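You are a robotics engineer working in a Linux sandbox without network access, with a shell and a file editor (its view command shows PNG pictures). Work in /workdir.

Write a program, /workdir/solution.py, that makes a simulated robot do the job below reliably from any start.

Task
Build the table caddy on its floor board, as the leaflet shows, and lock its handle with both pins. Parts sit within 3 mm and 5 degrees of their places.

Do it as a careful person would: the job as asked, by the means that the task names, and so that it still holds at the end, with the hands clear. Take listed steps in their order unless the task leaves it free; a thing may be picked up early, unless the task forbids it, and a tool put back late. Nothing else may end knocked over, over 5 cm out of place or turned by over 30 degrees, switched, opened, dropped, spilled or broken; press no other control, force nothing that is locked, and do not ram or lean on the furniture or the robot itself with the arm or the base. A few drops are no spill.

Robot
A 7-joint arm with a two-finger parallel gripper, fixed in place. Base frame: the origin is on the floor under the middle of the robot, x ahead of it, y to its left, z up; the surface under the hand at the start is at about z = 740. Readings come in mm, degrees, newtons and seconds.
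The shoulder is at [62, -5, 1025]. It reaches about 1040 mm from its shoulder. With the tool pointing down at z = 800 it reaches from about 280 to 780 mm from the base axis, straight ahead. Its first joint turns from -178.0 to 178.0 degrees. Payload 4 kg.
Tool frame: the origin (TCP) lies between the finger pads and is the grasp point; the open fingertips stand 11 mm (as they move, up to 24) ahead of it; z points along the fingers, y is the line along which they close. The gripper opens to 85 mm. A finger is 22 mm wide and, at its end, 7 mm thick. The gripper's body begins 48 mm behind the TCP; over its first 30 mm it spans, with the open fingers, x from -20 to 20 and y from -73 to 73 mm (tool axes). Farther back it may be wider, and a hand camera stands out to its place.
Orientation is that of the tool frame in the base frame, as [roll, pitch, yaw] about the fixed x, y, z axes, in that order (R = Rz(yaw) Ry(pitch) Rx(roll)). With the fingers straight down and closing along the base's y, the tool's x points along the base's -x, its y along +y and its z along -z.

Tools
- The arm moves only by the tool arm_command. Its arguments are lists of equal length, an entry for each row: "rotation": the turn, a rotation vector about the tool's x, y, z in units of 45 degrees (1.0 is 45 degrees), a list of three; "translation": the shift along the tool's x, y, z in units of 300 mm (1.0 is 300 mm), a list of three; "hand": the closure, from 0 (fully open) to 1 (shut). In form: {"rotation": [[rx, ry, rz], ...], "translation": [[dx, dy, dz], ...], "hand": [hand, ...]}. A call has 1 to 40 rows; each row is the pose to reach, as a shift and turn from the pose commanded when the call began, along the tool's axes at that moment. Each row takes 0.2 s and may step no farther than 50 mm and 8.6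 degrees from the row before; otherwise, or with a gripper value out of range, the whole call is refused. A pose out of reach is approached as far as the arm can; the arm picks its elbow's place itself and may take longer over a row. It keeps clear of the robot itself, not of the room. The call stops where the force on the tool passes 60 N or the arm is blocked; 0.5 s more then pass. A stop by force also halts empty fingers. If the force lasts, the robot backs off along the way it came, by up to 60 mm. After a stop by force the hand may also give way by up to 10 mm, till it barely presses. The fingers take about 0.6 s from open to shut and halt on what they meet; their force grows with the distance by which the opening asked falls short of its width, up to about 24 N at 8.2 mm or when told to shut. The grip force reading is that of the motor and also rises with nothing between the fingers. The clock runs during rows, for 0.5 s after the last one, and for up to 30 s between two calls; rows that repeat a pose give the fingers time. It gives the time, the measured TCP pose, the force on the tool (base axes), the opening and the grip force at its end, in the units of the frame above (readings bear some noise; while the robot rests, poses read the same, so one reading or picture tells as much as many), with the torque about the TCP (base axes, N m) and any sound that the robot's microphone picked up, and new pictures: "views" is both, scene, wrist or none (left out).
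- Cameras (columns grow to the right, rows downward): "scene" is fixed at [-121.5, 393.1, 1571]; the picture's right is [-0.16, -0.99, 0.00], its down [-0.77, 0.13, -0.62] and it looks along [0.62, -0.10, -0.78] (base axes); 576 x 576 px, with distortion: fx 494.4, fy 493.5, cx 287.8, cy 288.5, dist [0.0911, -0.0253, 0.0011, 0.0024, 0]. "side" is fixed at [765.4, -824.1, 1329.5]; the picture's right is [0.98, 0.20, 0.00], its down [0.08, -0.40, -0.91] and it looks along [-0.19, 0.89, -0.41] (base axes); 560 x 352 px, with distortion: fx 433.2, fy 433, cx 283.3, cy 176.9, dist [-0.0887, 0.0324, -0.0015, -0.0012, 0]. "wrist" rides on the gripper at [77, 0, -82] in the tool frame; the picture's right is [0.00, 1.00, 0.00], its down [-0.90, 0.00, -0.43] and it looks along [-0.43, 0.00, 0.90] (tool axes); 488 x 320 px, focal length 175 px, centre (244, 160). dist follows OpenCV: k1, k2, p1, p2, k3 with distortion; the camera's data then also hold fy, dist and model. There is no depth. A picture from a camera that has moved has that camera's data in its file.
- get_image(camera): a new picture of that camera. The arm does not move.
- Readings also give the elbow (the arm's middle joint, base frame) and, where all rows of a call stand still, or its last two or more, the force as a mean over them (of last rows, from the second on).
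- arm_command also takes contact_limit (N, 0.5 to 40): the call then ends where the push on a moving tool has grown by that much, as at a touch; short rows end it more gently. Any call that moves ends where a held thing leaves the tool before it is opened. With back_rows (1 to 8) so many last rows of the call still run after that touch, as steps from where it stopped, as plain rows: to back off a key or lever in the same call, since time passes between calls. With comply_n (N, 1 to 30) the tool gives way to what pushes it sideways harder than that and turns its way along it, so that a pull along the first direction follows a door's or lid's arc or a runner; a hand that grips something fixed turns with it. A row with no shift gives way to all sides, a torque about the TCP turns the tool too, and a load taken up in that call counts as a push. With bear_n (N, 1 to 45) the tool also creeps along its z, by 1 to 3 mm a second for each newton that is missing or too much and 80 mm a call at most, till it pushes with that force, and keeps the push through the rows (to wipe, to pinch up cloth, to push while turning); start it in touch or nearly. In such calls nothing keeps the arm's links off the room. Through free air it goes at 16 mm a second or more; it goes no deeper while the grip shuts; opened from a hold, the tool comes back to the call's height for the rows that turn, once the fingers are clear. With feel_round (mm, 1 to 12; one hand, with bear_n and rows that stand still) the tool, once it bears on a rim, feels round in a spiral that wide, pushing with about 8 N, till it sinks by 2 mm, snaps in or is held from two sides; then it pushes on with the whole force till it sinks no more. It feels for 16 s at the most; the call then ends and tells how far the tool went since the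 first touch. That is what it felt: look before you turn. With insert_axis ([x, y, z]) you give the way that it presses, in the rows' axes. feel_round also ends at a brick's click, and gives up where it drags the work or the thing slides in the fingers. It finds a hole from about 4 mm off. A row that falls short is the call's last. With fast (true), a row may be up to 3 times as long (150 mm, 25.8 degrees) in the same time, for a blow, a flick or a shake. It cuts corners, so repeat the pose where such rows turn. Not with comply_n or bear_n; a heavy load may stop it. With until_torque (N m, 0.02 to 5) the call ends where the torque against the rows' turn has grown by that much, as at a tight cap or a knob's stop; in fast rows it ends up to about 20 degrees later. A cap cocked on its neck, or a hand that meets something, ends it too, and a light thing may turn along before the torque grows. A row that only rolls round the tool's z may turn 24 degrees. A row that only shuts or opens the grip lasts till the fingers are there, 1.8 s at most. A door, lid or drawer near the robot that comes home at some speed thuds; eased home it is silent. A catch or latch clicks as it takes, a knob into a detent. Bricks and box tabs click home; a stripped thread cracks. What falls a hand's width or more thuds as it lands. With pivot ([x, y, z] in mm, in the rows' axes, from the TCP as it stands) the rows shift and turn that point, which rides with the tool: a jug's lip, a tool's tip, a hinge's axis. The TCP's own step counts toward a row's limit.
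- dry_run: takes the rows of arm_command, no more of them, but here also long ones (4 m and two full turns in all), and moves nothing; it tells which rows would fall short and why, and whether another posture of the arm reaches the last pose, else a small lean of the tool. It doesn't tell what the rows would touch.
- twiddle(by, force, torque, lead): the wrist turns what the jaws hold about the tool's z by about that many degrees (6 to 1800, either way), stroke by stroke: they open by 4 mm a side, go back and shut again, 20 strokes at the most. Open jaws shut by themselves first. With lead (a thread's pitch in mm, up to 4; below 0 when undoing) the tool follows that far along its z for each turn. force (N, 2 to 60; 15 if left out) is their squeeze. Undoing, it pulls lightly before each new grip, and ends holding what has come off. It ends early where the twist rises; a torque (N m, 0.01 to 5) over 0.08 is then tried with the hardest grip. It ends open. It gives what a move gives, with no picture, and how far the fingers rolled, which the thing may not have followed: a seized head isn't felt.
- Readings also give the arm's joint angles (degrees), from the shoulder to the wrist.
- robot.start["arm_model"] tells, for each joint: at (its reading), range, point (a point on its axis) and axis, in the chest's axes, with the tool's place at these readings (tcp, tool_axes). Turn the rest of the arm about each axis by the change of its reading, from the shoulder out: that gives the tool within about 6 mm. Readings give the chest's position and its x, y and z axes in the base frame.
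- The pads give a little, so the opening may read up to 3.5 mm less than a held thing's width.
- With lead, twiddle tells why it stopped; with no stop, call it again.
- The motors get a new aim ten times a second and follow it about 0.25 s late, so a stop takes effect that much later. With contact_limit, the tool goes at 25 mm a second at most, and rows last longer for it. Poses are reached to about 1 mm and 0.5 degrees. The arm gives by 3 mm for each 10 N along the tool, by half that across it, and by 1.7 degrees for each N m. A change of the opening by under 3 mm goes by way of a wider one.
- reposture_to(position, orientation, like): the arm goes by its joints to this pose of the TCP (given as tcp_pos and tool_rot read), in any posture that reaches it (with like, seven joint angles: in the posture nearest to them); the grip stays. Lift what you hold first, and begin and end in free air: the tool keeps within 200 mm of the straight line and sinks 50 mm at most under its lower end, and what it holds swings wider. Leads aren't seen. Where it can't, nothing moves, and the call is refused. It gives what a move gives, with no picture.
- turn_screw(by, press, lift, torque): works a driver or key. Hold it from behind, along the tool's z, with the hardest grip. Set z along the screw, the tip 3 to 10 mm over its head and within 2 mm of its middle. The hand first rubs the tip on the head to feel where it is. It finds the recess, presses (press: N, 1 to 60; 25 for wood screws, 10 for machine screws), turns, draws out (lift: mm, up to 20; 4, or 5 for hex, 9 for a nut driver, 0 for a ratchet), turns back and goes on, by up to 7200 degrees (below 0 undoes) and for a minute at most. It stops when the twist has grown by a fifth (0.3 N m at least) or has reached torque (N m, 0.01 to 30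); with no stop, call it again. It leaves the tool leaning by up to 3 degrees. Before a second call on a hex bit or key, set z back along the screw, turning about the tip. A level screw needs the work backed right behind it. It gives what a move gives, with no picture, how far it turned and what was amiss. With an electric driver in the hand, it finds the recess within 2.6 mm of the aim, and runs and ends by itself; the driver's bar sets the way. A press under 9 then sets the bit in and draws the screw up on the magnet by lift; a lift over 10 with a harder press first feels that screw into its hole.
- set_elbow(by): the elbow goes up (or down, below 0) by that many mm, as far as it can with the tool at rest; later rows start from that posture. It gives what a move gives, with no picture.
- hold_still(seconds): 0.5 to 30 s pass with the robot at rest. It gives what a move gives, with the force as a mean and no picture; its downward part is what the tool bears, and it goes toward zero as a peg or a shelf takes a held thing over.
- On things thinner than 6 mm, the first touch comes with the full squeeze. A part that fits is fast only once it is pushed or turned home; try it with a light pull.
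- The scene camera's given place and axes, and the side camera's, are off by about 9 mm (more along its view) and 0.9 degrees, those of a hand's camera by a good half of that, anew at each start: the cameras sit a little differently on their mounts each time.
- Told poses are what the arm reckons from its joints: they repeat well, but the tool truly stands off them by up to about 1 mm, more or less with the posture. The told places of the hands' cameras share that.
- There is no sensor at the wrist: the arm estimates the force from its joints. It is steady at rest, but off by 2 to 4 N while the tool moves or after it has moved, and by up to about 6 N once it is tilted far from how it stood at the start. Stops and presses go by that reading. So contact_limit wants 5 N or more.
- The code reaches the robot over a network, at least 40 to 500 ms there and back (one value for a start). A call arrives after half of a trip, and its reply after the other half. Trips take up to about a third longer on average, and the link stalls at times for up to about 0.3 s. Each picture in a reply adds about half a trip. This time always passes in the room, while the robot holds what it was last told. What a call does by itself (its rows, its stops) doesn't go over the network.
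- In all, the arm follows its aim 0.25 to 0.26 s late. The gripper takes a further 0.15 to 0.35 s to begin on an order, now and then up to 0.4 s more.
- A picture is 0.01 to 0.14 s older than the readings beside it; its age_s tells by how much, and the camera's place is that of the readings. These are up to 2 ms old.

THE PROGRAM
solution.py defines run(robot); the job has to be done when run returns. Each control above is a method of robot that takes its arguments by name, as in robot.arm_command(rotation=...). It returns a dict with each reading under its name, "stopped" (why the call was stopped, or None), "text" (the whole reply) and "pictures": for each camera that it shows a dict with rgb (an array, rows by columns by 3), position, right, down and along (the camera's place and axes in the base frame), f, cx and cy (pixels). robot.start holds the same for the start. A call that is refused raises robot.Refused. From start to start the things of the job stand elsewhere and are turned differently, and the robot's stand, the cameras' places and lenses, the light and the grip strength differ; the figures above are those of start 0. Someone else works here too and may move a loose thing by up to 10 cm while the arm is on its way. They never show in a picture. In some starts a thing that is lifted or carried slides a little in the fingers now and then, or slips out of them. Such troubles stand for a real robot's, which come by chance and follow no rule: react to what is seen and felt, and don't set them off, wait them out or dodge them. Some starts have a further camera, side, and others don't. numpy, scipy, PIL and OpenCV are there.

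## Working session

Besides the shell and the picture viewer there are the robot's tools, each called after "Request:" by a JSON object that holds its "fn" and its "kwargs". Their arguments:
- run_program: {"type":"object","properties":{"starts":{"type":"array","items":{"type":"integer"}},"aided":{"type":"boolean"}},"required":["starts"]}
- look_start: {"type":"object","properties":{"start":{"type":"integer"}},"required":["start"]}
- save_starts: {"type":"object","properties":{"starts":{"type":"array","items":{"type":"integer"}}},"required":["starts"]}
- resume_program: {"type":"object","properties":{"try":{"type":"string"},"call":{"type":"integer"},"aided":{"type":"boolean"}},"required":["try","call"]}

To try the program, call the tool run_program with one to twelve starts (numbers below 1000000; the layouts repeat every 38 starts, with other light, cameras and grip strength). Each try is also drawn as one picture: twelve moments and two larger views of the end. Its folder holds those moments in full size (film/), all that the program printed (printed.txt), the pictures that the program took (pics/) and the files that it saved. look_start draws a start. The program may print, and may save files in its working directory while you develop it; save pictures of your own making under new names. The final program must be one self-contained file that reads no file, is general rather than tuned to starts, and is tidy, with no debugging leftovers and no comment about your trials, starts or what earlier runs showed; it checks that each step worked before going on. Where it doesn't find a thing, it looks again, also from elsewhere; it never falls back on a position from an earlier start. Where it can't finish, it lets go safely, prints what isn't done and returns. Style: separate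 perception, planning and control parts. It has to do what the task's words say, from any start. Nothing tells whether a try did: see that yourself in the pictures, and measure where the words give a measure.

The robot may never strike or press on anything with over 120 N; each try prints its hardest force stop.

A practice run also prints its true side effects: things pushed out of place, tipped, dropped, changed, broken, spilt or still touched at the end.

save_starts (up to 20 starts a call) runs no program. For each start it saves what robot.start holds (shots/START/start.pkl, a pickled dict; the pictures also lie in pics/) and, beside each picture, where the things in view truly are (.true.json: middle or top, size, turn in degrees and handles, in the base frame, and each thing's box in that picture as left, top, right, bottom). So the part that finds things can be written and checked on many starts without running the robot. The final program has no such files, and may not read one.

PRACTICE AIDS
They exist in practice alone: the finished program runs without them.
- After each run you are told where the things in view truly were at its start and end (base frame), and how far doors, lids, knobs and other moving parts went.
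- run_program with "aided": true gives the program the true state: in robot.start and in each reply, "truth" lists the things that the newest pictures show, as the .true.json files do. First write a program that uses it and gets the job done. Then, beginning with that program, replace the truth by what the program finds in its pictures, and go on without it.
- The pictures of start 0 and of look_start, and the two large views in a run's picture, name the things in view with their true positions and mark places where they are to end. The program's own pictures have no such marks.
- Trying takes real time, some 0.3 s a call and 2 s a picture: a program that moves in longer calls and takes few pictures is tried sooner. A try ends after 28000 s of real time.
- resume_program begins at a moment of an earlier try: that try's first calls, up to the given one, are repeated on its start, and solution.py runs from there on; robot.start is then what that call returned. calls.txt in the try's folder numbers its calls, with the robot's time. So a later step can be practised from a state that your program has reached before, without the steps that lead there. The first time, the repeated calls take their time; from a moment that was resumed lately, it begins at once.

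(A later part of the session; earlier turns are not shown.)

Request:
{"fn": "run_program", "kwargs": {"starts": [620,658,617,541,625,537]}}

```text
start 620: the program ran to its end; ended at 763 s after 426 calls; force stops 0; side effects: none; picture: runs/045_start620/film.png
truly, at the start (base frame, mm): caddy floor middle [394.0, 233.0, 748.0], turned 116.0 degrees; end board middle [266.0, 593.0, 845.0], turned 45.0 degrees; side rail middle [669.0, 106.0, 767.0], turned 42.0 degrees; end board middle [312.0, 546.0, 845.0], turned 45.0 degrees; side rail middle [707.0, 63.0, 767.0], turned 42.0 degrees; short divider middle [194.0, 480.0, 767.0], turned -45.0 degrees; handle bar middle [617.0, 264.0, 755.0], turned 104.0 degrees; locking pin middle [282.0, 426.0, 779.0], turned -45.0 degrees; locking pin middle [339.0, 483.0, 779.0], turned -45.0 degrees; caddy leaflet middle [659.0, 509.0, 873.0], turned -43.0 degrees; parts board middle [276.0, 518.0, 757.0], turned -45.0 degrees; parts board middle [659.0, 118.0, 750.0], turned -48.0 degrees
truly, at the end (base frame, mm): caddy floor middle [396.0, 231.0, 748.0], turned 116.0 degrees; end board middle [355.0, 317.0, 834.0], turned 26.0 degrees; side rail middle [434.0, 250.0, 798.0], turned -64.0 degrees; end board middle [438.0, 146.0, 834.0], turned 26.0 degrees; side rail middle [359.0, 213.0, 798.0], turned 116.0 degrees; short divider middle [397.0, 231.0, 798.0], turned -154.0 degrees; handle bar middle [396.0, 231.0, 901.0], turned -64.0 degrees; locking pin middle [443.0, 136.0, 913.0], turned 116.0 degrees; locking pin middle [350.0, 325.0, 913.0], turned 116.0 degrees; parts board middle [660.0, 117.0, 750.0], turned -49.0 degrees; parts board middle [276.0, 520.0, 757.0], turned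 -45.0 degrees; caddy leaflet middle [659.0, 509.0, 873.0], turned -43.0 degrees
The caddy is built and its handle is locked with both pins.
troubles: 0 [] t 761.6

start 658: the program ran to its end; ended at 665 s after 465 calls; force stops 0; side effects: none; picture: runs/045_start658/film.png
truly, at the start (base frame, mm): caddy floor middle [394.0, 233.0, 748.0], turned 116.0 degrees; end board middle [266.0, 593.0, 845.0], turned 45.0 degrees; side rail middle [669.0, 107.0, 767.0], turned 42.0 degrees; end board middle [311.0, 546.0, 845.0], turned 45.0 degrees; side rail middle [707.0, 63.0, 767.0], turned 42.0 degrees; short divider middle [194.0, 480.0, 767.0], turned -45.0 degrees; handle bar middle [617.0, 264.0, 755.0], turned 104.0 degrees; locking pin middle [282.0, 426.0, 779.0], turned -45.0 degrees; locking pin middle [339.0, 483.0, 779.0], turned -45.0 degrees; parts board middle [276.0, 518.0, 757.0], turned -45.0 degrees; caddy leaflet middle [659.0, 509.0, 873.0], turned -43.0 degrees
truly, at the end (base frame, mm): caddy floor middle [391.0, 242.0, 748.0], turned 116.0 degrees; end board middle [350.0, 327.0, 834.0], turned 26.0 degrees; side rail middle [429.0, 260.0, 798.0], turned 116.0 degrees; end board middle [433.0, 157.0, 834.0], turned 26.0 degrees; side rail middle [354.0, 224.0, 798.0], turned -64.0 degrees; short divider middle [392.0, 242.0, 798.0], turned -154.0 degrees; handle bar middle [392.0, 242.0, 901.0], turned -64.0 degrees; locking pin middle [345.0, 337.0, 913.0], turned -64.0 degrees; locking pin middle [438.0, 147.0, 913.0], turned -65.0 degrees; parts board middle [659.0, 118.0, 750.0], turned -48.0 degrees; parts board middle [276.0, 518.0, 757.0], turned -45.0 degrees; caddy leaflet middle [659.0, 509.0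, 873.0], turned -43.0 degrees
The caddy is built and its handle is locked with both pins.
troubles: 0 [] t 665.1

start 617: the program ran to its end; ended at 648 s after 455 calls; force stops 0; side effects: none; picture: runs/045_start617/film.png
truly, at the start (base frame, mm): caddy floor middle [433.0, 339.0, 748.0], turned 89.0 degrees; end board middle [212.0, 612.0, 845.0], turned 47.0 degrees; side rail middle [630.0, 100.0, 767.0], turned 42.0 degrees; end board middle [259.0, 568.0, 845.0], turned 47.0 degrees; side rail middle [668.0, 57.0, 767.0], turned 42.0 degrees; short divider middle [145.0, 497.0, 767.0], turned -43.0 degrees; handle bar middle [546.0, 164.0, 757.0], turned -153.0 degrees; locking pin middle [235.0, 447.0, 779.0], turned -43.0 degrees; locking pin middle [289.0, 505.0, 779.0], turned -43.0 degrees; parts board middle [225.0, 538.0, 757.0], turned -43.0 degrees
truly, at the end (base frame, mm): caddy floor middle [435.0, 342.0, 748.0], turned 89.0 degrees; end board middle [434.0, 246.0, 834.0], turned -1.0 degrees; side rail middle [393.0, 342.0, 798.0], turned 89.0 degrees; end board middle [437.0, 436.0, 834.0], turned -1.0 degrees; side rail middle [477.0, 341.0, 798.0], turned 89.0 degrees; short divider middle [435.0, 341.0, 798.0], turned -1.0 degrees; handle bar middle [436.0, 342.0, 901.0], turned -91.0 degrees; locking pin middle [437.0, 447.0, 913.0], turned -91.0 degrees; locking pin middle [434.0, 236.0, 913.0], turned -91.0 degrees; caddy leaflet middle [632.0, 532.0, 873.0], turned -42.0 degrees; parts board middle [225.0, 538.0, 757.0], turned -43.0 degrees; parts board middle [620.0, 112.0, 750.0], turned -48.0 degrees
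The caddy is built and its handle is locked with both pins.
troubles: 0 [] t 647.4

start 541: the program ran to its end; ended at 682 s after 390 calls; force stops 0; side effects: none; picture: runs/045_start541/film.png
truly, at the start (base frame, mm): caddy floor middle [433.0, 339.0, 748.0], turned 89.0 degrees; end board middle [212.0, 612.0, 845.0], turned 47.0 degrees; side rail middle [630.0, 100.0, 767.0], turned 42.0 degrees; end board middle [259.0, 568.0, 845.0], turned 47.0 degrees; side rail middle [668.0, 57.0, 767.0], turned 42.0 degrees; short divider middle [145.0, 497.0, 767.0], turned -43.0 degrees; handle bar middle [546.0, 164.0, 757.0], turned -153.0 degrees; locking pin middle [235.0, 447.0, 779.0], turned -43.0 degrees; locking pin middle [289.0, 505.0, 779.0], turned -43.0 degrees; parts board middle [620.0, 112.0, 750.0], turned -48.0 degrees
truly, at the end (base frame, mm): caddy floor middle [434.0, 339.0, 748.0], turned 90.0 degrees; end board middle [435.0, 433.0, 834.0], turned 180.0 degrees; side rail middle [476.0, 338.0, 798.0], turned 90.0 degrees; end board middle [433.0, 243.0, 834.0], turned 180.0 degrees; side rail middle [392.0, 339.0, 798.0], turned 90.0 degrees; short divider middle [434.0, 339.0, 798.0], turned 180.0 degrees; handle bar middle [434.0, 339.0, 901.0], turned 90.0 degrees; locking pin middle [434.0, 445.0, 913.0], turned -91.0 degrees; locking pin middle [433.0, 234.0, 913.0], turned -90.0 degrees; caddy leaflet middle [632.0, 532.0, 873.0], turned -42.0 degrees; parts board middle [225.0, 538.0, 757.0], turned -43.0 degrees; parts board middle [620.0, 112.0, 750.0], turned -48.0 degrees
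The caddy is built and its handle is locked with both pins.
troubles: 0 [] t 680.9

start 625: the program ran to its end; ended at 708 s after 409 calls; force stops 0; side effects: none; picture: runs/045_start625/film.png
truly, at the start (base frame, mm): caddy floor middle [498.0, 384.0, 748.0], turned 68.0 degrees; end board middle [258.0, 694.0, 845.0], turned 35.0 degrees; side rail middle [633.0, 167.0, 767.0], turned 48.0 degrees; end board middle [295.0, 640.0, 845.0], turned 35.0 degrees; side rail middle [676.0, 128.0, 767.0], turned 48.0 degrees; short divider middle [168.0, 595.0, 767.0], turned -55.0 degrees; handle bar middle [361.0, 279.0, 748.0], turned -52.0 degrees; locking pin middle [245.0, 527.0, 779.0], turned -55.0 degrees; locking pin middle [311.0, 573.0, 779.0], turned -55.0 degrees; parts board middle [255.0, 619.0, 757.0], turned -55.0 degrees
truly, at the end (base frame, mm): caddy floor middle [499.0, 384.0, 748.0], turned 68.0 degrees; end board middle [534.0, 472.0, 834.0], turned -22.0 degrees; side rail middle [459.0, 399.0, 798.0], turned 68.0 degrees; end board middle [463.0, 296.0, 834.0], turned 158.0 degrees; side rail middle [537.0, 368.0, 798.0], turned 68.0 degrees; short divider middle [498.0, 383.0, 798.0], turned -22.0 degrees; handle bar middle [498.0, 383.0, 901.0], turned 68.0 degrees; locking pin middle [459.0, 285.0, 913.0], turned 68.0 degrees; locking pin middle [537.0, 481.0, 913.0], turned -112.0 degrees; caddy leaflet middle [671.0, 595.0, 873.0], turned -46.0 degrees; parts board middle [622.0, 177.0, 750.0], turned -42.0 degrees; parts board middle [254.0, 618.0, 757.0], turned -56.0 degrees
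The caddy is built and its handle is locked with both pins.
troubles: 0 [] t 707.0

start 537: the program ran to its end; ended at 600 s after 389 calls; force stops 0; side effects: none; picture: runs/045_start537/film.png
truly, at the start (base frame, mm): caddy floor middle [338.0, 386.0, 748.0], turned -37.0 degrees; end board middle [157.0, 706.0, 845.0], turned 57.0 degrees; side rail middle [580.0, 218.0, 767.0], turned 42.0 degrees; end board middle [211.0, 671.0, 845.0], turned 57.0 degrees; side rail middle [619.0, 175.0, 767.0], turned 42.0 degrees; short divider middle [111.0, 581.0, 767.0], turned -33.0 degrees; handle bar middle [524.0, 437.0, 753.0], turned 142.0 degrees; locking pin middle [209.0, 547.0, 779.0], turned -33.0 degrees; locking pin middle [252.0, 615.0, 779.0], turned -33.0 degrees; parts board middle [570.0, 229.0, 750.0], turned -48.0 degrees
truly, at the end (base frame, mm): caddy floor middle [338.0, 386.0, 748.0], turned -37.0 degrees; end board middle [263.0, 443.0, 834.0], turned 53.0 degrees; side rail middle [313.0, 352.0, 798.0], turned -38.0 degrees; end board middle [414.0, 327.0, 834.0], turned 52.0 degrees; side rail middle [364.0, 419.0, 798.0], turned -38.0 degrees; short divider middle [338.0, 386.0, 798.0], turned 52.0 degrees; handle bar middle [338.0, 385.0, 901.0], turned -38.0 degrees; locking pin middle [254.0, 449.0, 913.0], turned -37.0 degrees; locking pin middle [422.0, 321.0, 913.0], turned -37.0 degrees; caddy leaflet middle [615.0, 589.0, 873.0], turned -45.0 degrees; parts board middle [570.0, 229.0, 750.0], turned -48.0 degrees; parts board middle [182.0, 636.0, 757.0], turned -33.0 degrees
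The caddy is built and its handle is locked with both pins.
troubles: 0 [] t 599.8
```

```bash
cd /workdir; for s in 620 658 617 541 625 537; do echo == $s; grep -E "ENTER|SHOW|hold handle|DRAG" runs/045_start$s/log.txt | cut -c1-140; done
```

```text
== 620
[203   406] ENTER [ 92.   0. 145.   0.   0.   0.] w16 tip[56.  0. -7.] tilt0
[206   407] hold handle bar True 0.0 UNCLEAR slid [ 0.09 -0.46  0.11  0.05  0.02 -0.15] wr0.99/76 sc0.97/43 
[206   407] SHOW
[213   422] hold handle bar True 0.0  slid [-0.32 -0.33  0.22  0.04  0.58 -0.08] sc0.99/89 wr1.00/76 si0.94/54 
[219   437] hold handle bar True 0.0 UNCLEAR slid [-0.26 -0.51  0.31  0.04  0.6  -0.16] wr0.98/75 sc0.93/43 
[223   442] hold handle bar True 0.0 UNCLEAR slid [-0.29 -0.48  0.26  0.03  0.59 -0.14] wr0.98/75 sc0.98/41 
[227   447] hold handle bar True 0.0 UNCLEAR slid [-0.27 -0.24  0.29  0.01  0.6  -0.1 ] wr0.93/76 sc0.93/41 
[231   451] hold handle bar True 0.0 UNCLEAR slid [-0.26 -0.5   0.3   0.04  0.6  -0.14] wr1.00/75 sc1.00/41 
[239   466] DRAG 0.6 lean [np.float64(0.0), np.float64(-0.0)] bar [208.15  -0.19 145.12]
[244   472] DRAG 0.1 lean [np.float64(0.1), np.float64(-1.0)] bar [183.76   0.29 148.15]
[248   478] DRAG 0.2 lean [np.float64(-2.0), np.float64(-2.1)] bar [160.13  -0.27 148.49]
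[252   483] DRAG 0.4 lean [np.float64(0.2), np.float64(-1.1)] bar [135.58  -0.39 146.54]
[256   488] DRAG 0.2 lean [np.float64(0.3), np.float64(-0.5)] bar [111.96  -0.01 145.73]
[260   493] DRAG 0.2 lean [np.float64(0.2), np.float64(-1.0)] bar [ 91.68   0.17 145.28]
[280   524] hold handle bar True 0.0  slid [-0.18 -0.56 -0.26 -0.03  0.41 -0.42] wr0.94/56 sc1.00/28 
[285   530] DRAG 0.5 lean [np.float64(-0.2), np.float64(-0.8)] bar [ 67.76  -0.05 144.39]
[289   536] DRAG 0.8 lean [np.float64(-1.8), np.float64(-1.6)] bar [ 44.64  -0.07 143.21]
[290   539] ENTER [  0.   0. 145.   0.   0.   0.] w16 tip[-38.   0. -10.] tilt0
[293   540] hold handle bar True 0.0  slid [ 0.09 -0.35 -0.82  0.03  0.53 -0.15] wr0.96/68 sc1.00/24 
[297   545] hold handle bar True 0.0  slid [-0.3  -0.58 -0.72 -0.01  0.45 -0.15] wr0.97/67 sc0.95/23 
[305   559] DRAG 1.7 lean [np.float64(-1.6), np.float64(-1.7)] bar [ 20.24   0.34 146.25]
[310   566] DRAG 0.3 lean [np.float64(0.0), np.float64(0.0)] bar [ 11.39   0.17 146.39]
[316   574] DRAG 0.1 lean [np.float64(0.0), np.float64(0.0)] bar [  9.88   0.02 145.96]
[322   582] DRAG 0.9 lean [np.float64(-3.1), np.float64(-3.2)] bar [  1.95  -0.36 146.17]
== 658
[213   353] ENTER [-92.   0. 145.   0.   0.   0.] w16 tip[-56.   0.  -7.] tilt0
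[216   354] hold handle bar True 0.0 UNCLEAR slid [-0.27 -0.21 -0.04  0.04  0.01 -0.01] wr0.87/61 sc1.00/52 
[216   354] SHOW
[221   359] hold handle bar True 0.0  slid [-0.95 -0.57  0.    0.14 -0.22 -0.04] sc0.97/115 wr0.95/56 si0.96/112 
[225   363] hold handle bar True 0.0 UNCLEAR slid [-1.12 -0.24 -0.02  0.07 -0.2   0.  ] wr0.92/59 sc1.00/54 
[229   367] hold handle bar True 0.0 UNCLEAR slid [-1.06 -0.09 -0.01  0.04 -0.2  -0.02] wr0.95/59 sc1.00/52 
[237   379] DRAG 0.9 lean [np.float64(0.1), np.float64(0.0)] bar [-207.75    1.33  145.93]
[242   384] DRAG 0.4 lean [np.float64(2.3), np.float64(1.8)] bar [-183.84    0.33  149.14]
[246   388] DRAG 0.2 lean [np.float64(2.3), np.float64(1.9)] bar [-160.05   -0.27  148.11]
[250   391] DRAG 0.9 lean [np.float64(2.7), np.float64(2.9)] bar [-136.7    -0.93  146.98]
[254   395] DRAG 0.2 lean [np.float64(2.5), np.float64(2.2)] bar [-111.77   -0.44  145.98]
[258   399] DRAG 0.4 lean [np.float64(2.7), np.float64(2.5)] bar [-91.82  -0.15 145.68]
[279   429] hold handle bar True 0.0  slid [ 0.27  0.33  0.68 -0.   -0.93  0.04] wr0.94/50 sc1.00/52 
[284   433] DRAG 0.4 lean [np.float64(2.1), np.float64(2.0)] bar [-67.2    0.28 144.81]
[288   437] DRAG 0.1 lean [np.float64(-0.0), np.float64(0.2)] bar [-45.1    0.26 143.66]
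[289   439] ENTER [  0.   0. 145.   0.   0.   0.] w16 tip[ 38.   0. -10.] tilt0
[292   440] hold handle bar True 0.0  slid [ 0.38  0.12  1.16 -0.02 -0.81 -0.02] wr0.93/68 sc1.00/47 
[296   444] hold handle bar True 0.0  slid [ 0.33  0.31  0.96  0.   -0.65  0.06] wr0.95/69 sc0.98/46 
[304   456] DRAG 2.7 lean [np.float64(3.6), np.float64(3.7)] bar [-22.48   0.09 147.01]
[309   461] DRAG 7.2 lean [np.float64(1.0), np.float64(0.3)] bar [-15.76  -0.23 146.58]
[315   468] DRAG 0.5 lean [np.float64(-0.2), np.float64(-0.2)] bar [-11.03  -0.08 146.16]
[321   474] DRAG 0.1 lean [np.float64(2.1), np.float64(2.2)] bar [ -5.84  -0.28 146.27]
[325   478] DRAG 0.4 lean [np.float64(2.6), np.float64(2.6)] bar [ -0.88  -0.34 146.29]
[437   636] hold handle bar True 0.0  slid [-0.11 -0.17 -0.01 -0.    0.04 -0.18] wr0.98/64 sc1.00/24 
[442   639] DRAG 0.1 lean [np.float64(0.1), np.float64(0.2)] bar [  0.53   0.64 144.36]
== 617
[214   345] ENTER [ 92.   0. 145.   0.   0.   0.] w16 tip[56.  0. -7.] tilt0
[217   346] hold handle bar True 0.0 UNCLEAR slid [-0.1   0.47 -0.14 -0.06 -0.04 -0.04] wr0.91/76 sc0.96/24 
[217   346] SHOW
[222   351] hold handle bar True 0.0  slid [-0.09  0.3  -0.94  0.04 -0.04 -0.04] sc0.97/112 wr1.00/74 si0.97/65 
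[226   355] hold handle bar True 0.0 UNCLEAR slid [-0.12  0.51 -0.97 -0.04 -0.06  0.06] wr0.93/76 sc0.88/24 
[230   358] hold handle bar True 0.0 UNCLEAR slid [-0.12  0.44 -0.98 -0.03 -0.06  0.06] wr0.95/75 sc0.96/27 
[238   370] DRAG 0.2 lean [np.float64(-1.7), np.float64(-1.9)] bar [209.14  -0.27 144.33]
[243   375] DRAG 0.2 lean [np.float64(-3.0), np.float64(-3.2)] bar [185.32   0.09 149.73]
[247   379] DRAG 0.4 lean [np.float64(-1.7), np.float64(-2.5)] bar [161.35  -0.5  147.74]
[251   383] DRAG 0.1 lean [np.float64(-1.7), np.float64(-2.5)] bar [136.95  -0.12 147.37]
[255   387] DRAG 0.5 lean [np.float64(-2.9), np.float64(-2.9)] bar [111.9   -0.06 147.12]
[259   391] DRAG 0.1 lean [np.float64(-1.5), np.float64(-1.4)] bar [ 90.9   -0.01 145.69]
[279   417] hold handle bar True 0.0  slid [ 0.14  0.45  0.19  0.02 -0.31  0.29] wr0.81/54 sc0.98/48 
[284   422] DRAG 0.5 lean [np.float64(-2.2), np.float64(-2.4)] bar [ 70.06   0.14 144.98]
[288   426] DRAG 0.3 lean [np.float64(-2.5), np.float64(-2.5)] bar [ 45.66  -0.7  143.97]
[289   428] ENTER [  0.   0. 145.   0.   0.   0.] w16 tip[-38.   0. -10.] tilt0
[292   429] hold handle bar True 0.0  slid [-0.04  0.31 -0.27  0.    0.15  0.17] wr0.78/69 sc0.99/45 
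[296   432] hold handle bar True 0.0  slid [-0.07  0.45  0.24  0.04 -0.16  0.17] wr0.90/71 sc0.98/45 
[304   445] DRAG 1.1 lean [np.float64(-1.4), np.float64(-0.9)] bar [ 18.23  -0.3  145.45]
[309   450] DRAG 2.0 lean [np.float64(-0.3), np.float64(-0.1)] bar [ 10.69  -0.11 145.76]
[315   456] DRAG 0.2 lean [np.float64(-2.3), np.float64(-2.3)] bar [  5.9   -0.03 146.03]
[321   463] DRAG 0.9 lean [np.float64(-2.9), np.float64(-2.9)] bar [  0.86   0.06 146.13]
[426   616] hold handle bar True 0.0  slid [-0.08  0.15  0.07  0.01 -0.14  0.03] wr0.93/51 sc1.00/36 
[431   620] DRAG 0.1 lean [np.float64(0.4), np.float64(0.2)] bar [ -0.25  -0.35 145.27]
== 541
[203   387] ENTER [ 92.   0. 145.   0.   0. 180.] w16 tip[-59.   0.  -5.] tilt15
[206   388] hold handle bar True 0.0 UNCLEAR slid [-0.    0.25  0.   -0.03 -0.01 -0.03] wr0.94/76 sc0.95/38 
[206   388] SHOW
[212   403] hold handle bar True 0.0  slid [ 0.18  0.16  0.03 -0.03  0.19 -0.04] sc0.77/101 wr0.92/76 si0.93/44 
[217   418] hold handle bar True 0.0 UNCLEAR slid [ 0.18  0.11  0.04 -0.05  0.19 -0.14] wr0.94/76 sc0.94/34 
[221   422] hold handle bar True 0.0 UNCLEAR slid [ 0.17 -0.16  0.03 -0.02  0.18 -0.14] wr0.84/74 sc1.00/35 
[229   436] DRAG 1.3 lean [np.float64(-0.3), np.float64(-1.2)] bar [208.43  -1.27 145.42]
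[234   443] DRAG 0.2 lean [np.float64(-2.1), np.float64(-2.0)] bar [184.15  -0.36 149.05]
[238   448] DRAG 0.3 lean [np.float64(-1.8), np.float64(-1.9)] bar [159.66  -0.14 147.63]
[242   452] DRAG 0.4 lean [np.float64(-1.8), np.float64(-2.0)] bar [136.09   0.41 146.48]
[246   457] DRAG 0.6 lean [np.float64(-2.2), np.float64(-2.2)] bar [111.43   0.33 146.51]
[250   462] DRAG 0.6 lean [np.float64(-1.8), np.float64(-2.0)] bar [ 92.43  -0.17 145.54]
[270   492] hold handle bar True 0.0  slid [-0.17  0.24 -0.15  0.01  0.25  0.02] wr0.96/55 sc0.93/30 
[275   497] DRAG 0.1 lean [np.float64(-1.5), np.float64(-1.8)] bar [ 68.39  -0.19 144.6 ]
[279   502] DRAG 0.3 lean [np.float64(-1.7), np.float64(-1.8)] bar [ 45.49  -0.05 143.72]
[280   505] ENTER [  0.   0. 145.   0.   0. 180.] w16 tip[ 38.   0. -10.] tilt0
[283   507] hold handle bar True 0.0  slid [-0.11  0.05 -0.65  0.04  0.43  0.03] wr1.00/67 sc1.00/24 
[287   511] hold handle bar True 0.0  slid [-0.3   0.12 -0.89  0.05  0.55 -0.1 ] wr0.99/66 sc1.00/21 
[295   525] DRAG 0.1 lean [np.float64(-2.2), np.float64(-1.9)] bar [ 18.96   0.26 145.98]
[300   531] DRAG 0.5 lean [np.float64(-2.9), np.float64(-3.6)] bar [  2.45  -0.21 146.29]
== 625
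[210   390] ENTER [ 92.   0. 145.   0.   0. 180.] w16 tip[-56.   0.  -7.] tilt0
[213   392] hold handle bar True 0.0 UNCLEAR slid [-0.05  0.64  0.04 -0.11 -0.02 -0.05] wr0.86/69 sc0.96/54 
[213   392] SHOW
[219   404] hold handle bar True 0.0  slid [ 0.12  0.05  0.59 -0.05 -0.39  0.02] sc0.90/122 wr0.87/68 si1.00/14 
[224   416] hold handle bar True 9.9 UNCLEAR slid [-2.04  0.57  2.37 -0.16  5.15  0.06] wr0.97/78 sc0.98/50 
[224   416] SHOW
[230   429] hold handle bar True 9.9  slid [-2.56 -0.06  2.99 -0.07  8.89  0.08] sc0.90/118 wr0.93/99 si1.00/17 
[235   441] hold handle bar True 0.0 UNCLEAR slid [-2.69  0.33  2.97 -0.19  8.92  0.05] wr0.92/98 sc0.92/58 
[239   446] hold handle bar True 0.0 UNCLEAR slid [-2.69  0.56  2.98 -0.16  8.91  0.06] wr0.93/97 sc0.89/56 
[247   459] DRAG 1.2 lean [np.float64(-0.4), np.float64(0.1)] bar [209.65  -0.26 146.38]
[252   465] DRAG 0.0 lean [np.float64(-2.0), np.float64(-1.7)] bar [184.71   0.05 148.84]
[256   470] DRAG 0.1 lean [np.float64(-2.3), np.float64(-2.1)] bar [161.17   0.13 148.11]
[260   475] DRAG 0.3 lean [np.float64(-2.3), np.float64(-1.8)] bar [136.85   0.37 146.99]
[264   480] DRAG 0.7 lean [np.float64(-3.1), np.float64(-2.5)] bar [111.8    0.06 146.55]
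[268   484] DRAG 0.1 lean [np.float64(-3.2), np.float64(-2.8)] bar [ 91.29   0.24 145.77]
[289   519] hold handle bar True 0.0  slid [ 0.3  -0.45  0.33 -0.   -0.3  -0.06] wr0.92/51 sc0.96/53 
[294   524] DRAG 0.7 lean [np.float64(-2.7), np.float64(-3.3)] bar [ 72.81  -0.21 145.43]
[298   530] DRAG 1.1 lean [np.float64(-2.2), np.float64(-2.2)] bar [ 45.8   -0.06 144.19]
[299   532] ENTER [  0.   0. 145.   0.   0. 180.] w16 tip[ 56.   0. -10.] tilt0
[302   534] hold handle bar True 0.0  slid [ 0.36 -0.37  0.45 -0.03 -0.28 -0.02] wr0.93/67 sc0.92/50 
[306   538] hold handle bar True 0.0  slid [ 0.43 -0.41  0.86 -0.03 -0.49 -0.03] wr0.90/68 sc0.96/48 
[314   551] DRAG 0.4 lean [np.float64(-3.1), np.float64(-3.1)] bar [ 18.58   0.36 146.47]
[319   558] DRAG 0.6 lean [np.float64(0.0), np.float64(0.1)] bar [  1.53   0.7  145.51]
== 537
[203   350] ENTER [-92.   0. 145.   0.   0.   0.] w16 tip[-56.   0. -10.] tilt0
[206   351] hold handle bar True 0.0 UNCLEAR slid [ 0.34 -0.44  0.08 -0.02 -0.03  0.09] wr0.78/59 sc1.00/55 
[206   351] SHOW
[211   356] hold handle bar True 0.0  slid [ 1.24 -0.66  0.02 -0.   -0.22  0.03] sc0.97/117 wr0.97/62 si0.93/18 
[215   361] hold handle bar True 0.0 UNCLEAR slid [ 1.44 -0.39  0.03 -0.02 -0.22  0.06] wr0.92/62 sc1.00/54 
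[219   365] hold handle bar True 0.0 UNCLEAR slid [ 1.38 -0.44  0.01 -0.01 -0.22  0.03] wr0.98/60 sc0.97/51 
[227   378] DRAG 0.6 lean [np.float64(-0.1), np.float64(0.3)] bar [-208.5     0.11  146.18]
[232   383] DRAG 0.2 lean [np.float64(0.2), np.float64(0.1)] bar [-183.7     0.07  148.45]
[236   387] DRAG 0.6 lean [np.float64(0.0), np.float64(0.6)] bar [-160.32    0.39  148.14]
[240   391] DRAG 0.3 lean [np.float64(0.1), np.float64(0.0)] bar [-135.75    0.12  147.06]
[244   395] DRAG 0.1 lean [np.float64(0.2), np.float64(0.5)] bar [-112.06   -0.12  146.31]
[248   399] DRAG 0.0 lean [np.float64(2.3), np.float64(2.8)] bar [-91.87  -0.17 145.55]
[269   430] hold handle bar True 0.0  slid [-0.04  0.31  0.17  0.05 -0.22  0.18] wr0.96/48 sc0.98/57 
[274   435] DRAG 0.4 lean [np.float64(0.2), np.float64(-0.0)] bar [-71.64   0.13 144.65]
[278   440] DRAG 0.1 lean [np.float64(0.1), np.float64(0.0)] bar [-45.2   -0.32 143.61]
[279   442] ENTER [  0.   0. 145.   0.   0.   0.] w16 tip[ 56.   0. -10.] tilt0
[282   443] hold handle bar True 0.0  slid [-0.13  0.45 -0.38  0.04  0.18  0.09] wr0.97/59 sc0.91/54 
[286   447] hold handle bar True 0.0  slid [-0.34  0.31 -0.05  0.06  0.    0.1 ] wr0.92/59 sc0.94/52 
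[294   460] DRAG 0.3 lean [np.float64(2.5), np.float64(2.3)] bar [-18.52   0.01 146.13]
[299   465] DRAG 0.2 lean [np.float64(-0.0), np.float64(0.0)] bar [ -3.82   0.38 146.24]
```

```bash
cd /workdir && cp -r src src_v13
```

```text
(no output)
```

Request:
{"fn": "run_program", "kwargs": {"starts": [700,701,702,703,704,705,706,707,708,709,710,711]}}

```text
start 700: the program ran to its end; ended at 621 s after 391 calls; force stops 0; side effects: none; picture: runs/046_start700/film.png
truly, at the start (base frame, mm): caddy floor middle [381.0, 508.0, 748.0], turned -111.0 degrees; end board middle [198.0, 804.0, 845.0], turned 42.0 degrees; side rail middle [618.0, 348.0, 767.0], turned 41.0 degrees; end board middle [241.0, 755.0, 845.0], turned 42.0 degrees; side rail middle [656.0, 305.0, 767.0], turned 41.0 degrees; short divider middle [121.0, 695.0, 767.0], turned -48.0 degrees; handle bar middle [533.0, 377.0, 757.0], turned -129.0 degrees; locking pin middle [206.0, 637.0, 779.0], turned -48.0 degrees; locking pin middle [266.0, 690.0, 779.0], turned -48.0 degrees; parts board middle [608.0, 360.0, 750.0], turned -49.0 degrees
truly, at the end (base frame, mm): caddy floor middle [381.0, 509.0, 748.0], turned -111.0 degrees; end board middle [415.0, 597.0, 834.0], turned -21.0 degrees; side rail middle [420.0, 494.0, 798.0], turned 69.0 degrees; end board middle [347.0, 420.0, 834.0], turned -21.0 degrees; side rail middle [342.0, 524.0, 798.0], turned 69.0 degrees; short divider middle [380.0, 509.0, 798.0], turned 159.0 degrees; handle bar middle [381.0, 509.0, 901.0], turned -111.0 degrees; locking pin middle [343.0, 411.0, 913.0], turned 69.0 degrees; locking pin middle [418.0, 608.0, 913.0], turned -111.0 degrees; parts board middle [608.0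, 360.0, 750.0], turned -49.0 degrees; parts board middle [204.0, 729.0, 757.0], turned -48.0 degrees; caddy leaflet middle [563.0, 824.0, 873.0], turned -48.0 degrees
The caddy is built and its handle is locked with both pins.
troubles: 0 [] t 619.7

start 701: the program ran to its end; ended at 794 s after 430 calls; force stops 0; side effects: none; picture: runs/046_start701/film.png
truly, at the start (base frame, mm): caddy floor middle [498.0, 384.0, 748.0], turned 68.0 degrees; end board middle [258.0, 694.0, 845.0], turned 35.0 degrees; side rail middle [633.0, 167.0, 767.0], turned 48.0 degrees; end board middle [295.0, 640.0, 845.0], turned 35.0 degrees; side rail middle [676.0, 128.0, 767.0], turned 48.0 degrees; short divider middle [168.0, 595.0, 767.0], turned -55.0 degrees; handle bar middle [361.0, 279.0, 748.0], turned -52.0 degrees; locking pin middle [245.0, 527.0, 779.0], turned -55.0 degrees; locking pin middle [311.0, 573.0, 779.0], turned -55.0 degrees; parts board middle [622.0, 177.0, 750.0], turned -42.0 degrees; caddy leaflet middle [671.0, 595.0, 873.0], turned -46.0 degrees
truly, at the end (base frame, mm): caddy floor middle [497.0, 385.0, 748.0], turned 68.0 degrees; end board middle [533.0, 472.0, 834.0], turned -22.0 degrees; side rail middle [536.0, 369.0, 798.0], turned 68.0 degrees; end board middle [462.0, 296.0, 834.0], turned -22.0 degrees; side rail middle [458.0, 400.0, 798.0], turned 68.0 degrees; short divider middle [497.0, 384.0, 798.0], turned 158.0 degrees; handle bar middle [498.0, 385.0, 901.0], turned 68.0 degrees; locking pin middle [537.0, 483.0, 913.0], turned 68.0 degrees; locking pin middle [458.0, 287.0, 913.0], turned 68.0 degrees; caddy leaflet middle [671.0, 595.0, 873.0], turned -46.0 degrees; parts board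 middle [622.0, 177.0, 750.0], turned -42.0 degrees; parts board middle [255.0, 619.0, 757.0], turned -55.0 degrees
The caddy is built and its handle is locked with both pins.
troubles: 1 ['410:pin 2 is not where it was'] t 792.5

start 702: the program ran to its end; ended at 669 s after 469 calls; force stops 0; side effects: none; picture: runs/046_start702/film.png
truly, at the start (base frame, mm): caddy floor middle [413.0, 404.0, 748.0], turned -51.0 degrees; end board middle [250.0, 715.0, 845.0], turned 46.0 degrees; side rail middle [625.0, 200.0, 767.0], turned 48.0 degrees; end board middle [297.0, 670.0, 845.0], turned 46.0 degrees; side rail middle [668.0, 161.0, 767.0], turned 48.0 degrees; short divider middle [181.0, 600.0, 767.0], turned -44.0 degrees; handle bar middle [580.0, 285.0, 757.0], turned 44.0 degrees; locking pin middle [271.0, 549.0, 779.0], turned -44.0 degrees; locking pin middle [326.0, 606.0, 779.0], turned -44.0 degrees; parts board middle [262.0, 641.0, 757.0], turned -44.0 degrees
truly, at the end (base frame, mm): caddy floor middle [407.0, 414.0, 748.0], turned -52.0 degrees; end board middle [349.0, 489.0, 834.0], turned 38.0 degrees; side rail middle [440.0, 439.0, 798.0], turned 128.0 degrees; end board middle [465.0, 339.0, 834.0], turned 38.0 degrees; side rail middle [374.0, 388.0, 798.0], turned 128.0 degrees; short divider middle [407.0, 413.0, 798.0], turned -142.0 degrees; handle bar middle [406.0, 415.0, 901.0], turned 128.0 degrees; locking pin middle [342.0, 499.0, 913.0], turned -52.0 degrees; locking pin middle [470.0, 331.0, 913.0], turned -52.0 degrees; caddy leaflet middle [674.0, 589.0, 873.0], turned -44.0 degrees; parts board middle [262.0, 641.0, 757.0], turned -44.0 degrees; parts board middle [613.0, 210.0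, 750.0], turned -42.0 degrees
The caddy is built and its handle is locked with both pins.
troubles: 1 ['314:handle bar jams in its hole'] t 669.1

start 703: the program ran to its end; ended at 927 s after 510 calls; force stops 0; side effects: none; picture: runs/046_start703/film.png
truly, at the start (base frame, mm): caddy floor middle [390.0, 403.0, 748.0], turned -55.0 degrees; end board middle [252.0, 768.0, 845.0], turned 53.0 degrees; side rail middle [658.0, 220.0, 767.0], turned 35.0 degrees; end board middle [304.0, 729.0, 845.0], turned 53.0 degrees; side rail middle [691.0, 172.0, 767.0], turned 35.0 degrees; short divider middle [198.0, 646.0, 767.0], turned -37.0 degrees; handle bar middle [723.0, 232.0, 757.0], turned -145.0 degrees; locking pin middle [293.0, 606.0, 779.0], turned -37.0 degrees; locking pin middle [341.0, 670.0, 779.0], turned -37.0 degrees; parts board middle [273.0, 696.0, 757.0], turned -37.0 degrees
truly, at the end (base frame, mm): caddy floor middle [390.0, 404.0, 748.0], turned -55.0 degrees; end board middle [336.0, 483.0, 834.0], turned 35.0 degrees; side rail middle [425.0, 429.0, 798.0], turned 125.0 degrees; end board middle [444.0, 327.0, 834.0], turned -145.0 degrees; side rail middle [356.0, 381.0, 798.0], turned -55.0 degrees; short divider middle [391.0, 405.0, 798.0], turned 35.0 degrees; handle bar middle [391.0, 404.0, 901.0], turned -55.0 degrees; locking pin middle [330.0, 491.0, 913.0], turned -55.0 degrees; locking pin middle [451.0, 318.0, 913.0], turned 125.0 degrees; parts board middle [649.0, 232.0, 750.0], turned -55.0 degrees; parts board middle [273.0, 696.0, 757.0], turned -37.0 degrees; caddy leaflet middle [683.0, 655.0, 873.0], turned -45.0 degrees
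The caddy is built and its handle is locked with both pins.
troubles: 2 ['180:divider is not where it was', '219:arm did not get through'] t 926.2

start 704: the program ran to its end; ended at 726 s after 378 calls; force stops 0; side effects: none; picture: runs/046_start704/film.png
truly, at the start (base frame, mm): caddy floor middle [413.0, 440.0, 748.0], turned -139.0 degrees; end board middle [272.0, 689.0, 845.0], turned 47.0 degrees; side rail middle [686.0, 156.0, 767.0], turned 52.0 degrees; end board middle [319.0, 645.0, 845.0], turned 47.0 degrees; side rail middle [732.0, 120.0, 767.0], turned 52.0 degrees; short divider middle [205.0, 574.0, 767.0], turned -43.0 degrees; handle bar middle [627.0, 252.0, 757.0], turned -132.0 degrees; locking pin middle [294.0, 524.0, 779.0], turned -43.0 degrees; locking pin middle [349.0, 582.0, 779.0], turned -43.0 degrees; parts board middle [675.0, 165.0, 750.0], turned -38.0 degrees
truly, at the end (base frame, mm): caddy floor middle [413.0, 440.0, 748.0], turned -139.0 degrees; end board middle [342.0, 378.0, 834.0], turned -49.0 degrees; side rail middle [440.0, 409.0, 798.0], turned 41.0 degrees; end board middle [485.0, 503.0, 834.0], turned 131.0 degrees; side rail middle [385.0, 472.0, 798.0], turned 41.0 degrees; short divider middle [413.0, 440.0, 798.0], turned -49.0 degrees; handle bar middle [414.0, 441.0, 901.0], turned -139.0 degrees; locking pin middle [334.0, 371.0, 913.0], turned 41.0 degrees; locking pin middle [494.0, 510.0, 913.0], turned -139.0 degrees; caddy leaflet middle [671.0, 591.0, 873.0], turned -47.0 degrees; parts board middle [285.0, 616.0, 757.0], turned -43.0 degrees
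The caddy is built and its handle is locked with both pins.
troubles: 0 [] t 723.6

start 705: the program ran to its end; ended at 662 s after 410 calls; force stops 0; side effects: none; picture: runs/046_start705/film.png
truly, at the start (base frame, mm): caddy floor middle [414.0, 360.0, 748.0], turned 3.0 degrees; end board middle [170.0, 628.0, 845.0], turned 37.0 degrees; side rail middle [578.0, 139.0, 767.0], turned 45.0 degrees; end board middle [210.0, 576.0, 845.0], turned 37.0 degrees; side rail middle [619.0, 98.0, 767.0], turned 45.0 degrees; short divider middle [85.0, 525.0, 767.0], turned -53.0 degrees; handle bar middle [647.0, 21.0, 748.0], turned -130.0 degrees; locking pin middle [166.0, 461.0, 779.0], turned -53.0 degrees; locking pin middle [229.0, 509.0, 779.0], turned -53.0 degrees; parts board middle [171.0, 553.0, 757.0], turned -53.0 degrees; caddy leaflet middle [577.0, 549.0, 873.0], turned -45.0 degrees
truly, at the end (base frame, mm): caddy floor middle [415.0, 360.0, 748.0], turned 3.0 degrees; end board middle [510.0, 365.0, 834.0], turned 93.0 degrees; side rail middle [417.0, 318.0, 798.0], turned -177.0 degrees; end board middle [320.0, 355.0, 834.0], turned 93.0 degrees; side rail middle [413.0, 402.0, 798.0], turned -177.0 degrees; short divider middle [415.0, 361.0, 798.0], turned 93.0 degrees; handle bar middle [414.0, 360.0, 901.0], turned 3.0 degrees; locking pin middle [309.0, 355.0, 913.0], turned 3.0 degrees; locking pin middle [520.0, 365.0, 913.0], turned 3.0 degrees; caddy leaflet middle [577.0, 549.0, 873.0], turned -45.0 degrees; parts board middle [567.0, 150.0, 750.0], turned -45.0 degrees; parts board middle [171.0, 553.0, 757.0], turned -53.0 degrees
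The caddy is built and its handle is locked with both pins.
troubles: 0 [] t 661.6

start 706: the program ran to its end; ended at 602 s after 384 calls; force stops 0; side effects: none; picture: runs/046_start706/film.png
truly, at the start (base frame, mm): caddy floor middle [305.0, 420.0, 748.0], turned -52.0 degrees; end board middle [162.0, 755.0, 845.0], turned 25.0 degrees; side rail middle [579.0, 295.0, 767.0], turned 43.0 degrees; end board middle [189.0, 696.0, 845.0], turned 25.0 degrees; side rail middle [619.0, 252.0, 767.0], turned 43.0 degrees; short divider middle [57.0, 674.0, 767.0], turned -65.0 degrees; handle bar middle [630.0, 163.0, 748.0], turned -137.0 degrees; locking pin middle [121.0, 594.0, 779.0], turned -65.0 degrees; locking pin middle [194.0, 627.0, 779.0], turned -65.0 degrees; parts board middle [569.0, 305.0, 750.0], turned -47.0 degrees
truly, at the end (base frame, mm): caddy floor middle [306.0, 420.0, 748.0], turned -52.0 degrees; end board middle [246.0, 495.0, 834.0], turned -142.0 degrees; side rail middle [338.0, 446.0, 798.0], turned 128.0 degrees; end board middle [364.0, 346.0, 834.0], turned -142.0 degrees; side rail middle [273.0, 394.0, 798.0], turned -52.0 degrees; short divider middle [306.0, 420.0, 798.0], turned -141.0 degrees; handle bar middle [305.0, 420.0, 901.0], turned -52.0 degrees; locking pin middle [239.0, 503.0, 913.0], turned -52.0 degrees; locking pin middle [371.0, 337.0, 913.0], turned 128.0 degrees; parts board middle [569.0, 305.0, 750.0], turned -47.0 degrees; parts board middle [146.0, 682.0, 757.0], turned -65.0 degrees; caddy leaflet middle [589.0, 670.0, 873.0], turned -44.0 degrees
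The caddy is built and its handle is locked with both pins.
troubles: 0 [] t 600.9

start 707: the program ran to its end; ended at 605 s after 391 calls; force stops 0; side effects: none; picture: runs/046_start707/film.png
truly, at the start (base frame, mm): caddy floor middle [427.0, 359.0, 748.0], turned -163.0 degrees; end board middle [239.0, 611.0, 845.0], turned 53.0 degrees; side rail middle [703.0, 145.0, 767.0], turned 39.0 degrees; end board middle [291.0, 572.0, 845.0], turned 53.0 degrees; side rail middle [739.0, 100.0, 767.0], turned 39.0 degrees; short divider middle [185.0, 489.0, 767.0], turned -37.0 degrees; handle bar middle [566.0, 209.0, 755.0], turned -116.0 degrees; locking pin middle [280.0, 449.0, 779.0], turned -37.0 degrees; locking pin middle [328.0, 513.0, 779.0], turned -37.0 degrees; parts board middle [693.0, 157.0, 750.0], turned -51.0 degrees
truly, at the end (base frame, mm): caddy floor middle [427.0, 359.0, 748.0], turned -163.0 degrees; end board middle [336.0, 332.0, 834.0], turned -73.0 degrees; side rail middle [415.0, 399.0, 798.0], turned 17.0 degrees; end board middle [518.0, 387.0, 834.0], turned -73.0 degrees; side rail middle [440.0, 319.0, 798.0], turned 17.0 degrees; short divider middle [427.0, 359.0, 798.0], turned -73.0 degrees; handle bar middle [427.0, 359.0, 901.0], turned 17.0 degrees; locking pin middle [528.0, 389.0, 913.0], turned 17.0 degrees; locking pin middle [326.0, 329.0, 913.0], turned -164.0 degrees; parts board middle [260.0, 538.0, 757.0], turned -37.0 degrees; caddy leaflet middle [568.0, 659.0, 873.0], turned -36.0 degrees; parts board middle [693.0, 157.0, 750.0], turned -51.0 degrees
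The caddy is built and its handle is locked with both pins.
troubles: 0 [] t 604.6

start 708: the program ran to its end; ended at 730 s after 433 calls; force stops 0; side effects: none; picture: runs/046_start708/film.png
truly, at the start (base frame, mm): caddy floor middle [427.0, 460.0, 748.0], turned 42.0 degrees; end board middle [195.0, 652.0, 845.0], turned 43.0 degrees; side rail middle [666.0, 195.0, 767.0], turned 32.0 degrees; end board middle [240.0, 605.0, 845.0], turned 43.0 degrees; side rail middle [697.0, 146.0, 767.0], turned 32.0 degrees; short divider middle [121.0, 541.0, 767.0], turned -47.0 degrees; handle bar middle [545.0, 278.0, 756.0], turned -112.0 degrees; locking pin middle [208.0, 485.0, 779.0], turned -47.0 degrees; locking pin middle [266.0, 540.0, 779.0], turned -47.0 degrees; parts board middle [204.0, 577.0, 757.0], turned -47.0 degrees
truly, at the end (base frame, mm): caddy floor middle [427.0, 461.0, 748.0], turned 42.0 degrees; end board middle [497.0, 524.0, 834.0], turned -48.0 degrees; side rail middle [455.0, 429.0, 798.0], turned 42.0 degrees; end board middle [357.0, 396.0, 834.0], turned 132.0 degrees; side rail middle [399.0, 491.0, 798.0], turned 42.0 degrees; short divider middle [427.0, 460.0, 798.0], turned 132.0 degrees; handle bar middle [428.0, 461.0, 901.0], turned 42.0 degrees; locking pin middle [350.0, 389.0, 913.0], turned 42.0 degrees; locking pin middle [505.0, 532.0, 913.0], turned -138.0 degrees; caddy leaflet middle [649.0, 616.0, 873.0], turned -44.0 degrees; parts board middle [203.0, 577.0, 757.0], turned -47.0 degrees
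The caddy is built and its handle is locked with both pins.
troubles: 1 ['221:handle bar is not where it was'] t 728.7

start 709: the program ran to its end; ended at 590 s after 376 calls; force stops 0; side effects: none; picture: runs/046_start709/film.png
truly, at the start (base frame, mm): caddy floor middle [361.0, 413.0, 748.0], turned 44.0 degrees; end board middle [201.0, 616.0, 845.0], turned 35.0 degrees; side rail middle [635.0, 102.0, 767.0], turned 28.0 degrees; end board middle [238.0, 563.0, 845.0], turned 35.0 degrees; side rail middle [662.0, 51.0, 767.0], turned 28.0 degrees; short divider middle [111.0, 518.0, 767.0], turned -55.0 degrees; handle bar middle [433.0, 269.0, 748.0], turned 66.0 degrees; locking pin middle [189.0, 450.0, 779.0], turned -55.0 degrees; locking pin middle [254.0, 495.0, 779.0], turned -55.0 degrees; parts board middle [627.0, 115.0, 750.0], turned -62.0 degrees
truly, at the end (base frame, mm): caddy floor middle [361.0, 413.0, 748.0], turned 44.0 degrees; end board middle [293.0, 347.0, 834.0], turned -46.0 degrees; side rail middle [332.0, 443.0, 798.0], turned 44.0 degrees; end board middle [430.0, 479.0, 834.0], turned -46.0 degrees; side rail middle [390.0, 383.0, 798.0], turned 44.0 degrees; short divider middle [361.0, 413.0, 798.0], turned -46.0 degrees; handle bar middle [361.0, 413.0, 901.0], turned 44.0 degrees; locking pin middle [437.0, 487.0, 913.0], turned 44.0 degrees; locking pin middle [286.0, 339.0, 913.0], turned -136.0 degrees; parts board middle [197.0, 540.0, 757.0], turned -56.0 degrees; caddy leaflet middle [668.0, 520.0, 873.0], turned -48.0 degrees
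The caddy is built and its handle is locked with both pins.
troubles: 0 [] t 589.8

start 710: the program ran to its end; ended at 3831 s after 2585 calls; force stops 0; side effects: none; picture: runs/046_start710/film.png
truly, at the start (base frame, mm): caddy floor middle [432.0, 277.0, 748.0], turned 120.0 degrees; end board middle [242.0, 549.0, 845.0], turned 40.0 degrees; side rail middle [638.0, 53.0, 767.0], turned 45.0 degrees; end board middle [283.0, 499.0, 845.0], turned 40.0 degrees; side rail middle [679.0, 12.0, 767.0], turned 45.0 degrees; short divider middle [161.0, 443.0, 767.0], turned -50.0 degrees; handle bar middle [748.0, -3.0, 748.0], turned -140.0 degrees; locking pin middle [244.0, 382.0, 779.0], turned -50.0 degrees; locking pin middle [306.0, 433.0, 779.0], turned -50.0 degrees; parts board middle [628.0, 64.0, 750.0], turned -45.0 degrees
truly, at the end (base frame, mm): caddy floor middle [433.0, 278.0, 748.0], turned 120.0 degrees; end board middle [481.0, 196.0, 834.0], turned 30.0 degrees; side rail middle [397.0, 256.0, 798.0], turned -60.0 degrees; end board middle [385.0, 360.0, 834.0], turned 30.0 degrees; side rail middle [469.0, 299.0, 798.0], turned -60.0 degrees; short divider middle [433.0, 277.0, 798.0], turned 30.0 degrees; handle bar middle [433.0, 277.0, 901.0], turned 121.0 degrees; locking pin middle [198.0, 359.0, 753.0], turned 140.0 degrees; locking pin middle [305.0, 433.0, 779.0], turned -50.0 degrees; parts board middle [245.0, 475.0, 757.0], turned -50.0 degrees
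Stopped: the pin 1 does not go in. Not done: 2 x locking pin, the final check.
troubles: 12 ['212:handle bar is not where it was', '573:pin 1 does not go in', '787:pin 1 does not go in', '1002:pin 1 does not go in'] t 3831.2

start 711: the program ran to its end; ended at 677 s after 422 calls; force stops 0; side effects: none; picture: runs/046_start711/film.png
truly, at the start (base frame, mm): caddy floor middle [344.0, 467.0, 748.0], turned 57.0 degrees; end board middle [207.0, 707.0, 845.0], turned 47.0 degrees; side rail middle [616.0, 206.0, 767.0], turned 27.0 degrees; end board middle [254.0, 662.0, 845.0], turned 47.0 degrees; side rail middle [642.0, 154.0, 767.0], turned 27.0 degrees; short divider middle [140.0, 591.0, 767.0], turned -43.0 degrees; handle bar middle [511.0, 250.0, 757.0], turned -135.0 degrees; locking pin middle [230.0, 541.0, 779.0], turned -43.0 degrees; locking pin middle [285.0, 600.0, 779.0], turned -43.0 degrees; parts board middle [220.0, 633.0, 757.0], turned -43.0 degrees; parts board middle [609.0, 219.0, 750.0], turned -63.0 degrees
truly, at the end (base frame, mm): caddy floor middle [345.0, 467.0, 748.0], turned 57.0 degrees; end board middle [294.0, 387.0, 834.0], turned -33.0 degrees; side rail middle [380.0, 444.0, 798.0], turned 57.0 degrees; end board middle [395.0, 547.0, 834.0], turned 148.0 degrees; side rail middle [309.0, 490.0, 798.0], turned 57.0 degrees; short divider middle [345.0, 467.0, 798.0], turned 148.0 degrees; handle bar middle [345.0, 467.0, 901.0], turned -122.0 degrees; locking pin middle [402.0, 556.0, 913.0], turned -123.0 degrees; locking pin middle [288.0, 378.0, 913.0], turned -123.0 degrees; parts board middle [220.0, 633.0, 757.0], turned -43.0 degrees; caddy leaflet middle [656.0, 594.0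, 873.0], turned -46.0 degrees
The caddy is built and its handle is locked with both pins.
troubles: 0 [] t 675.7
```

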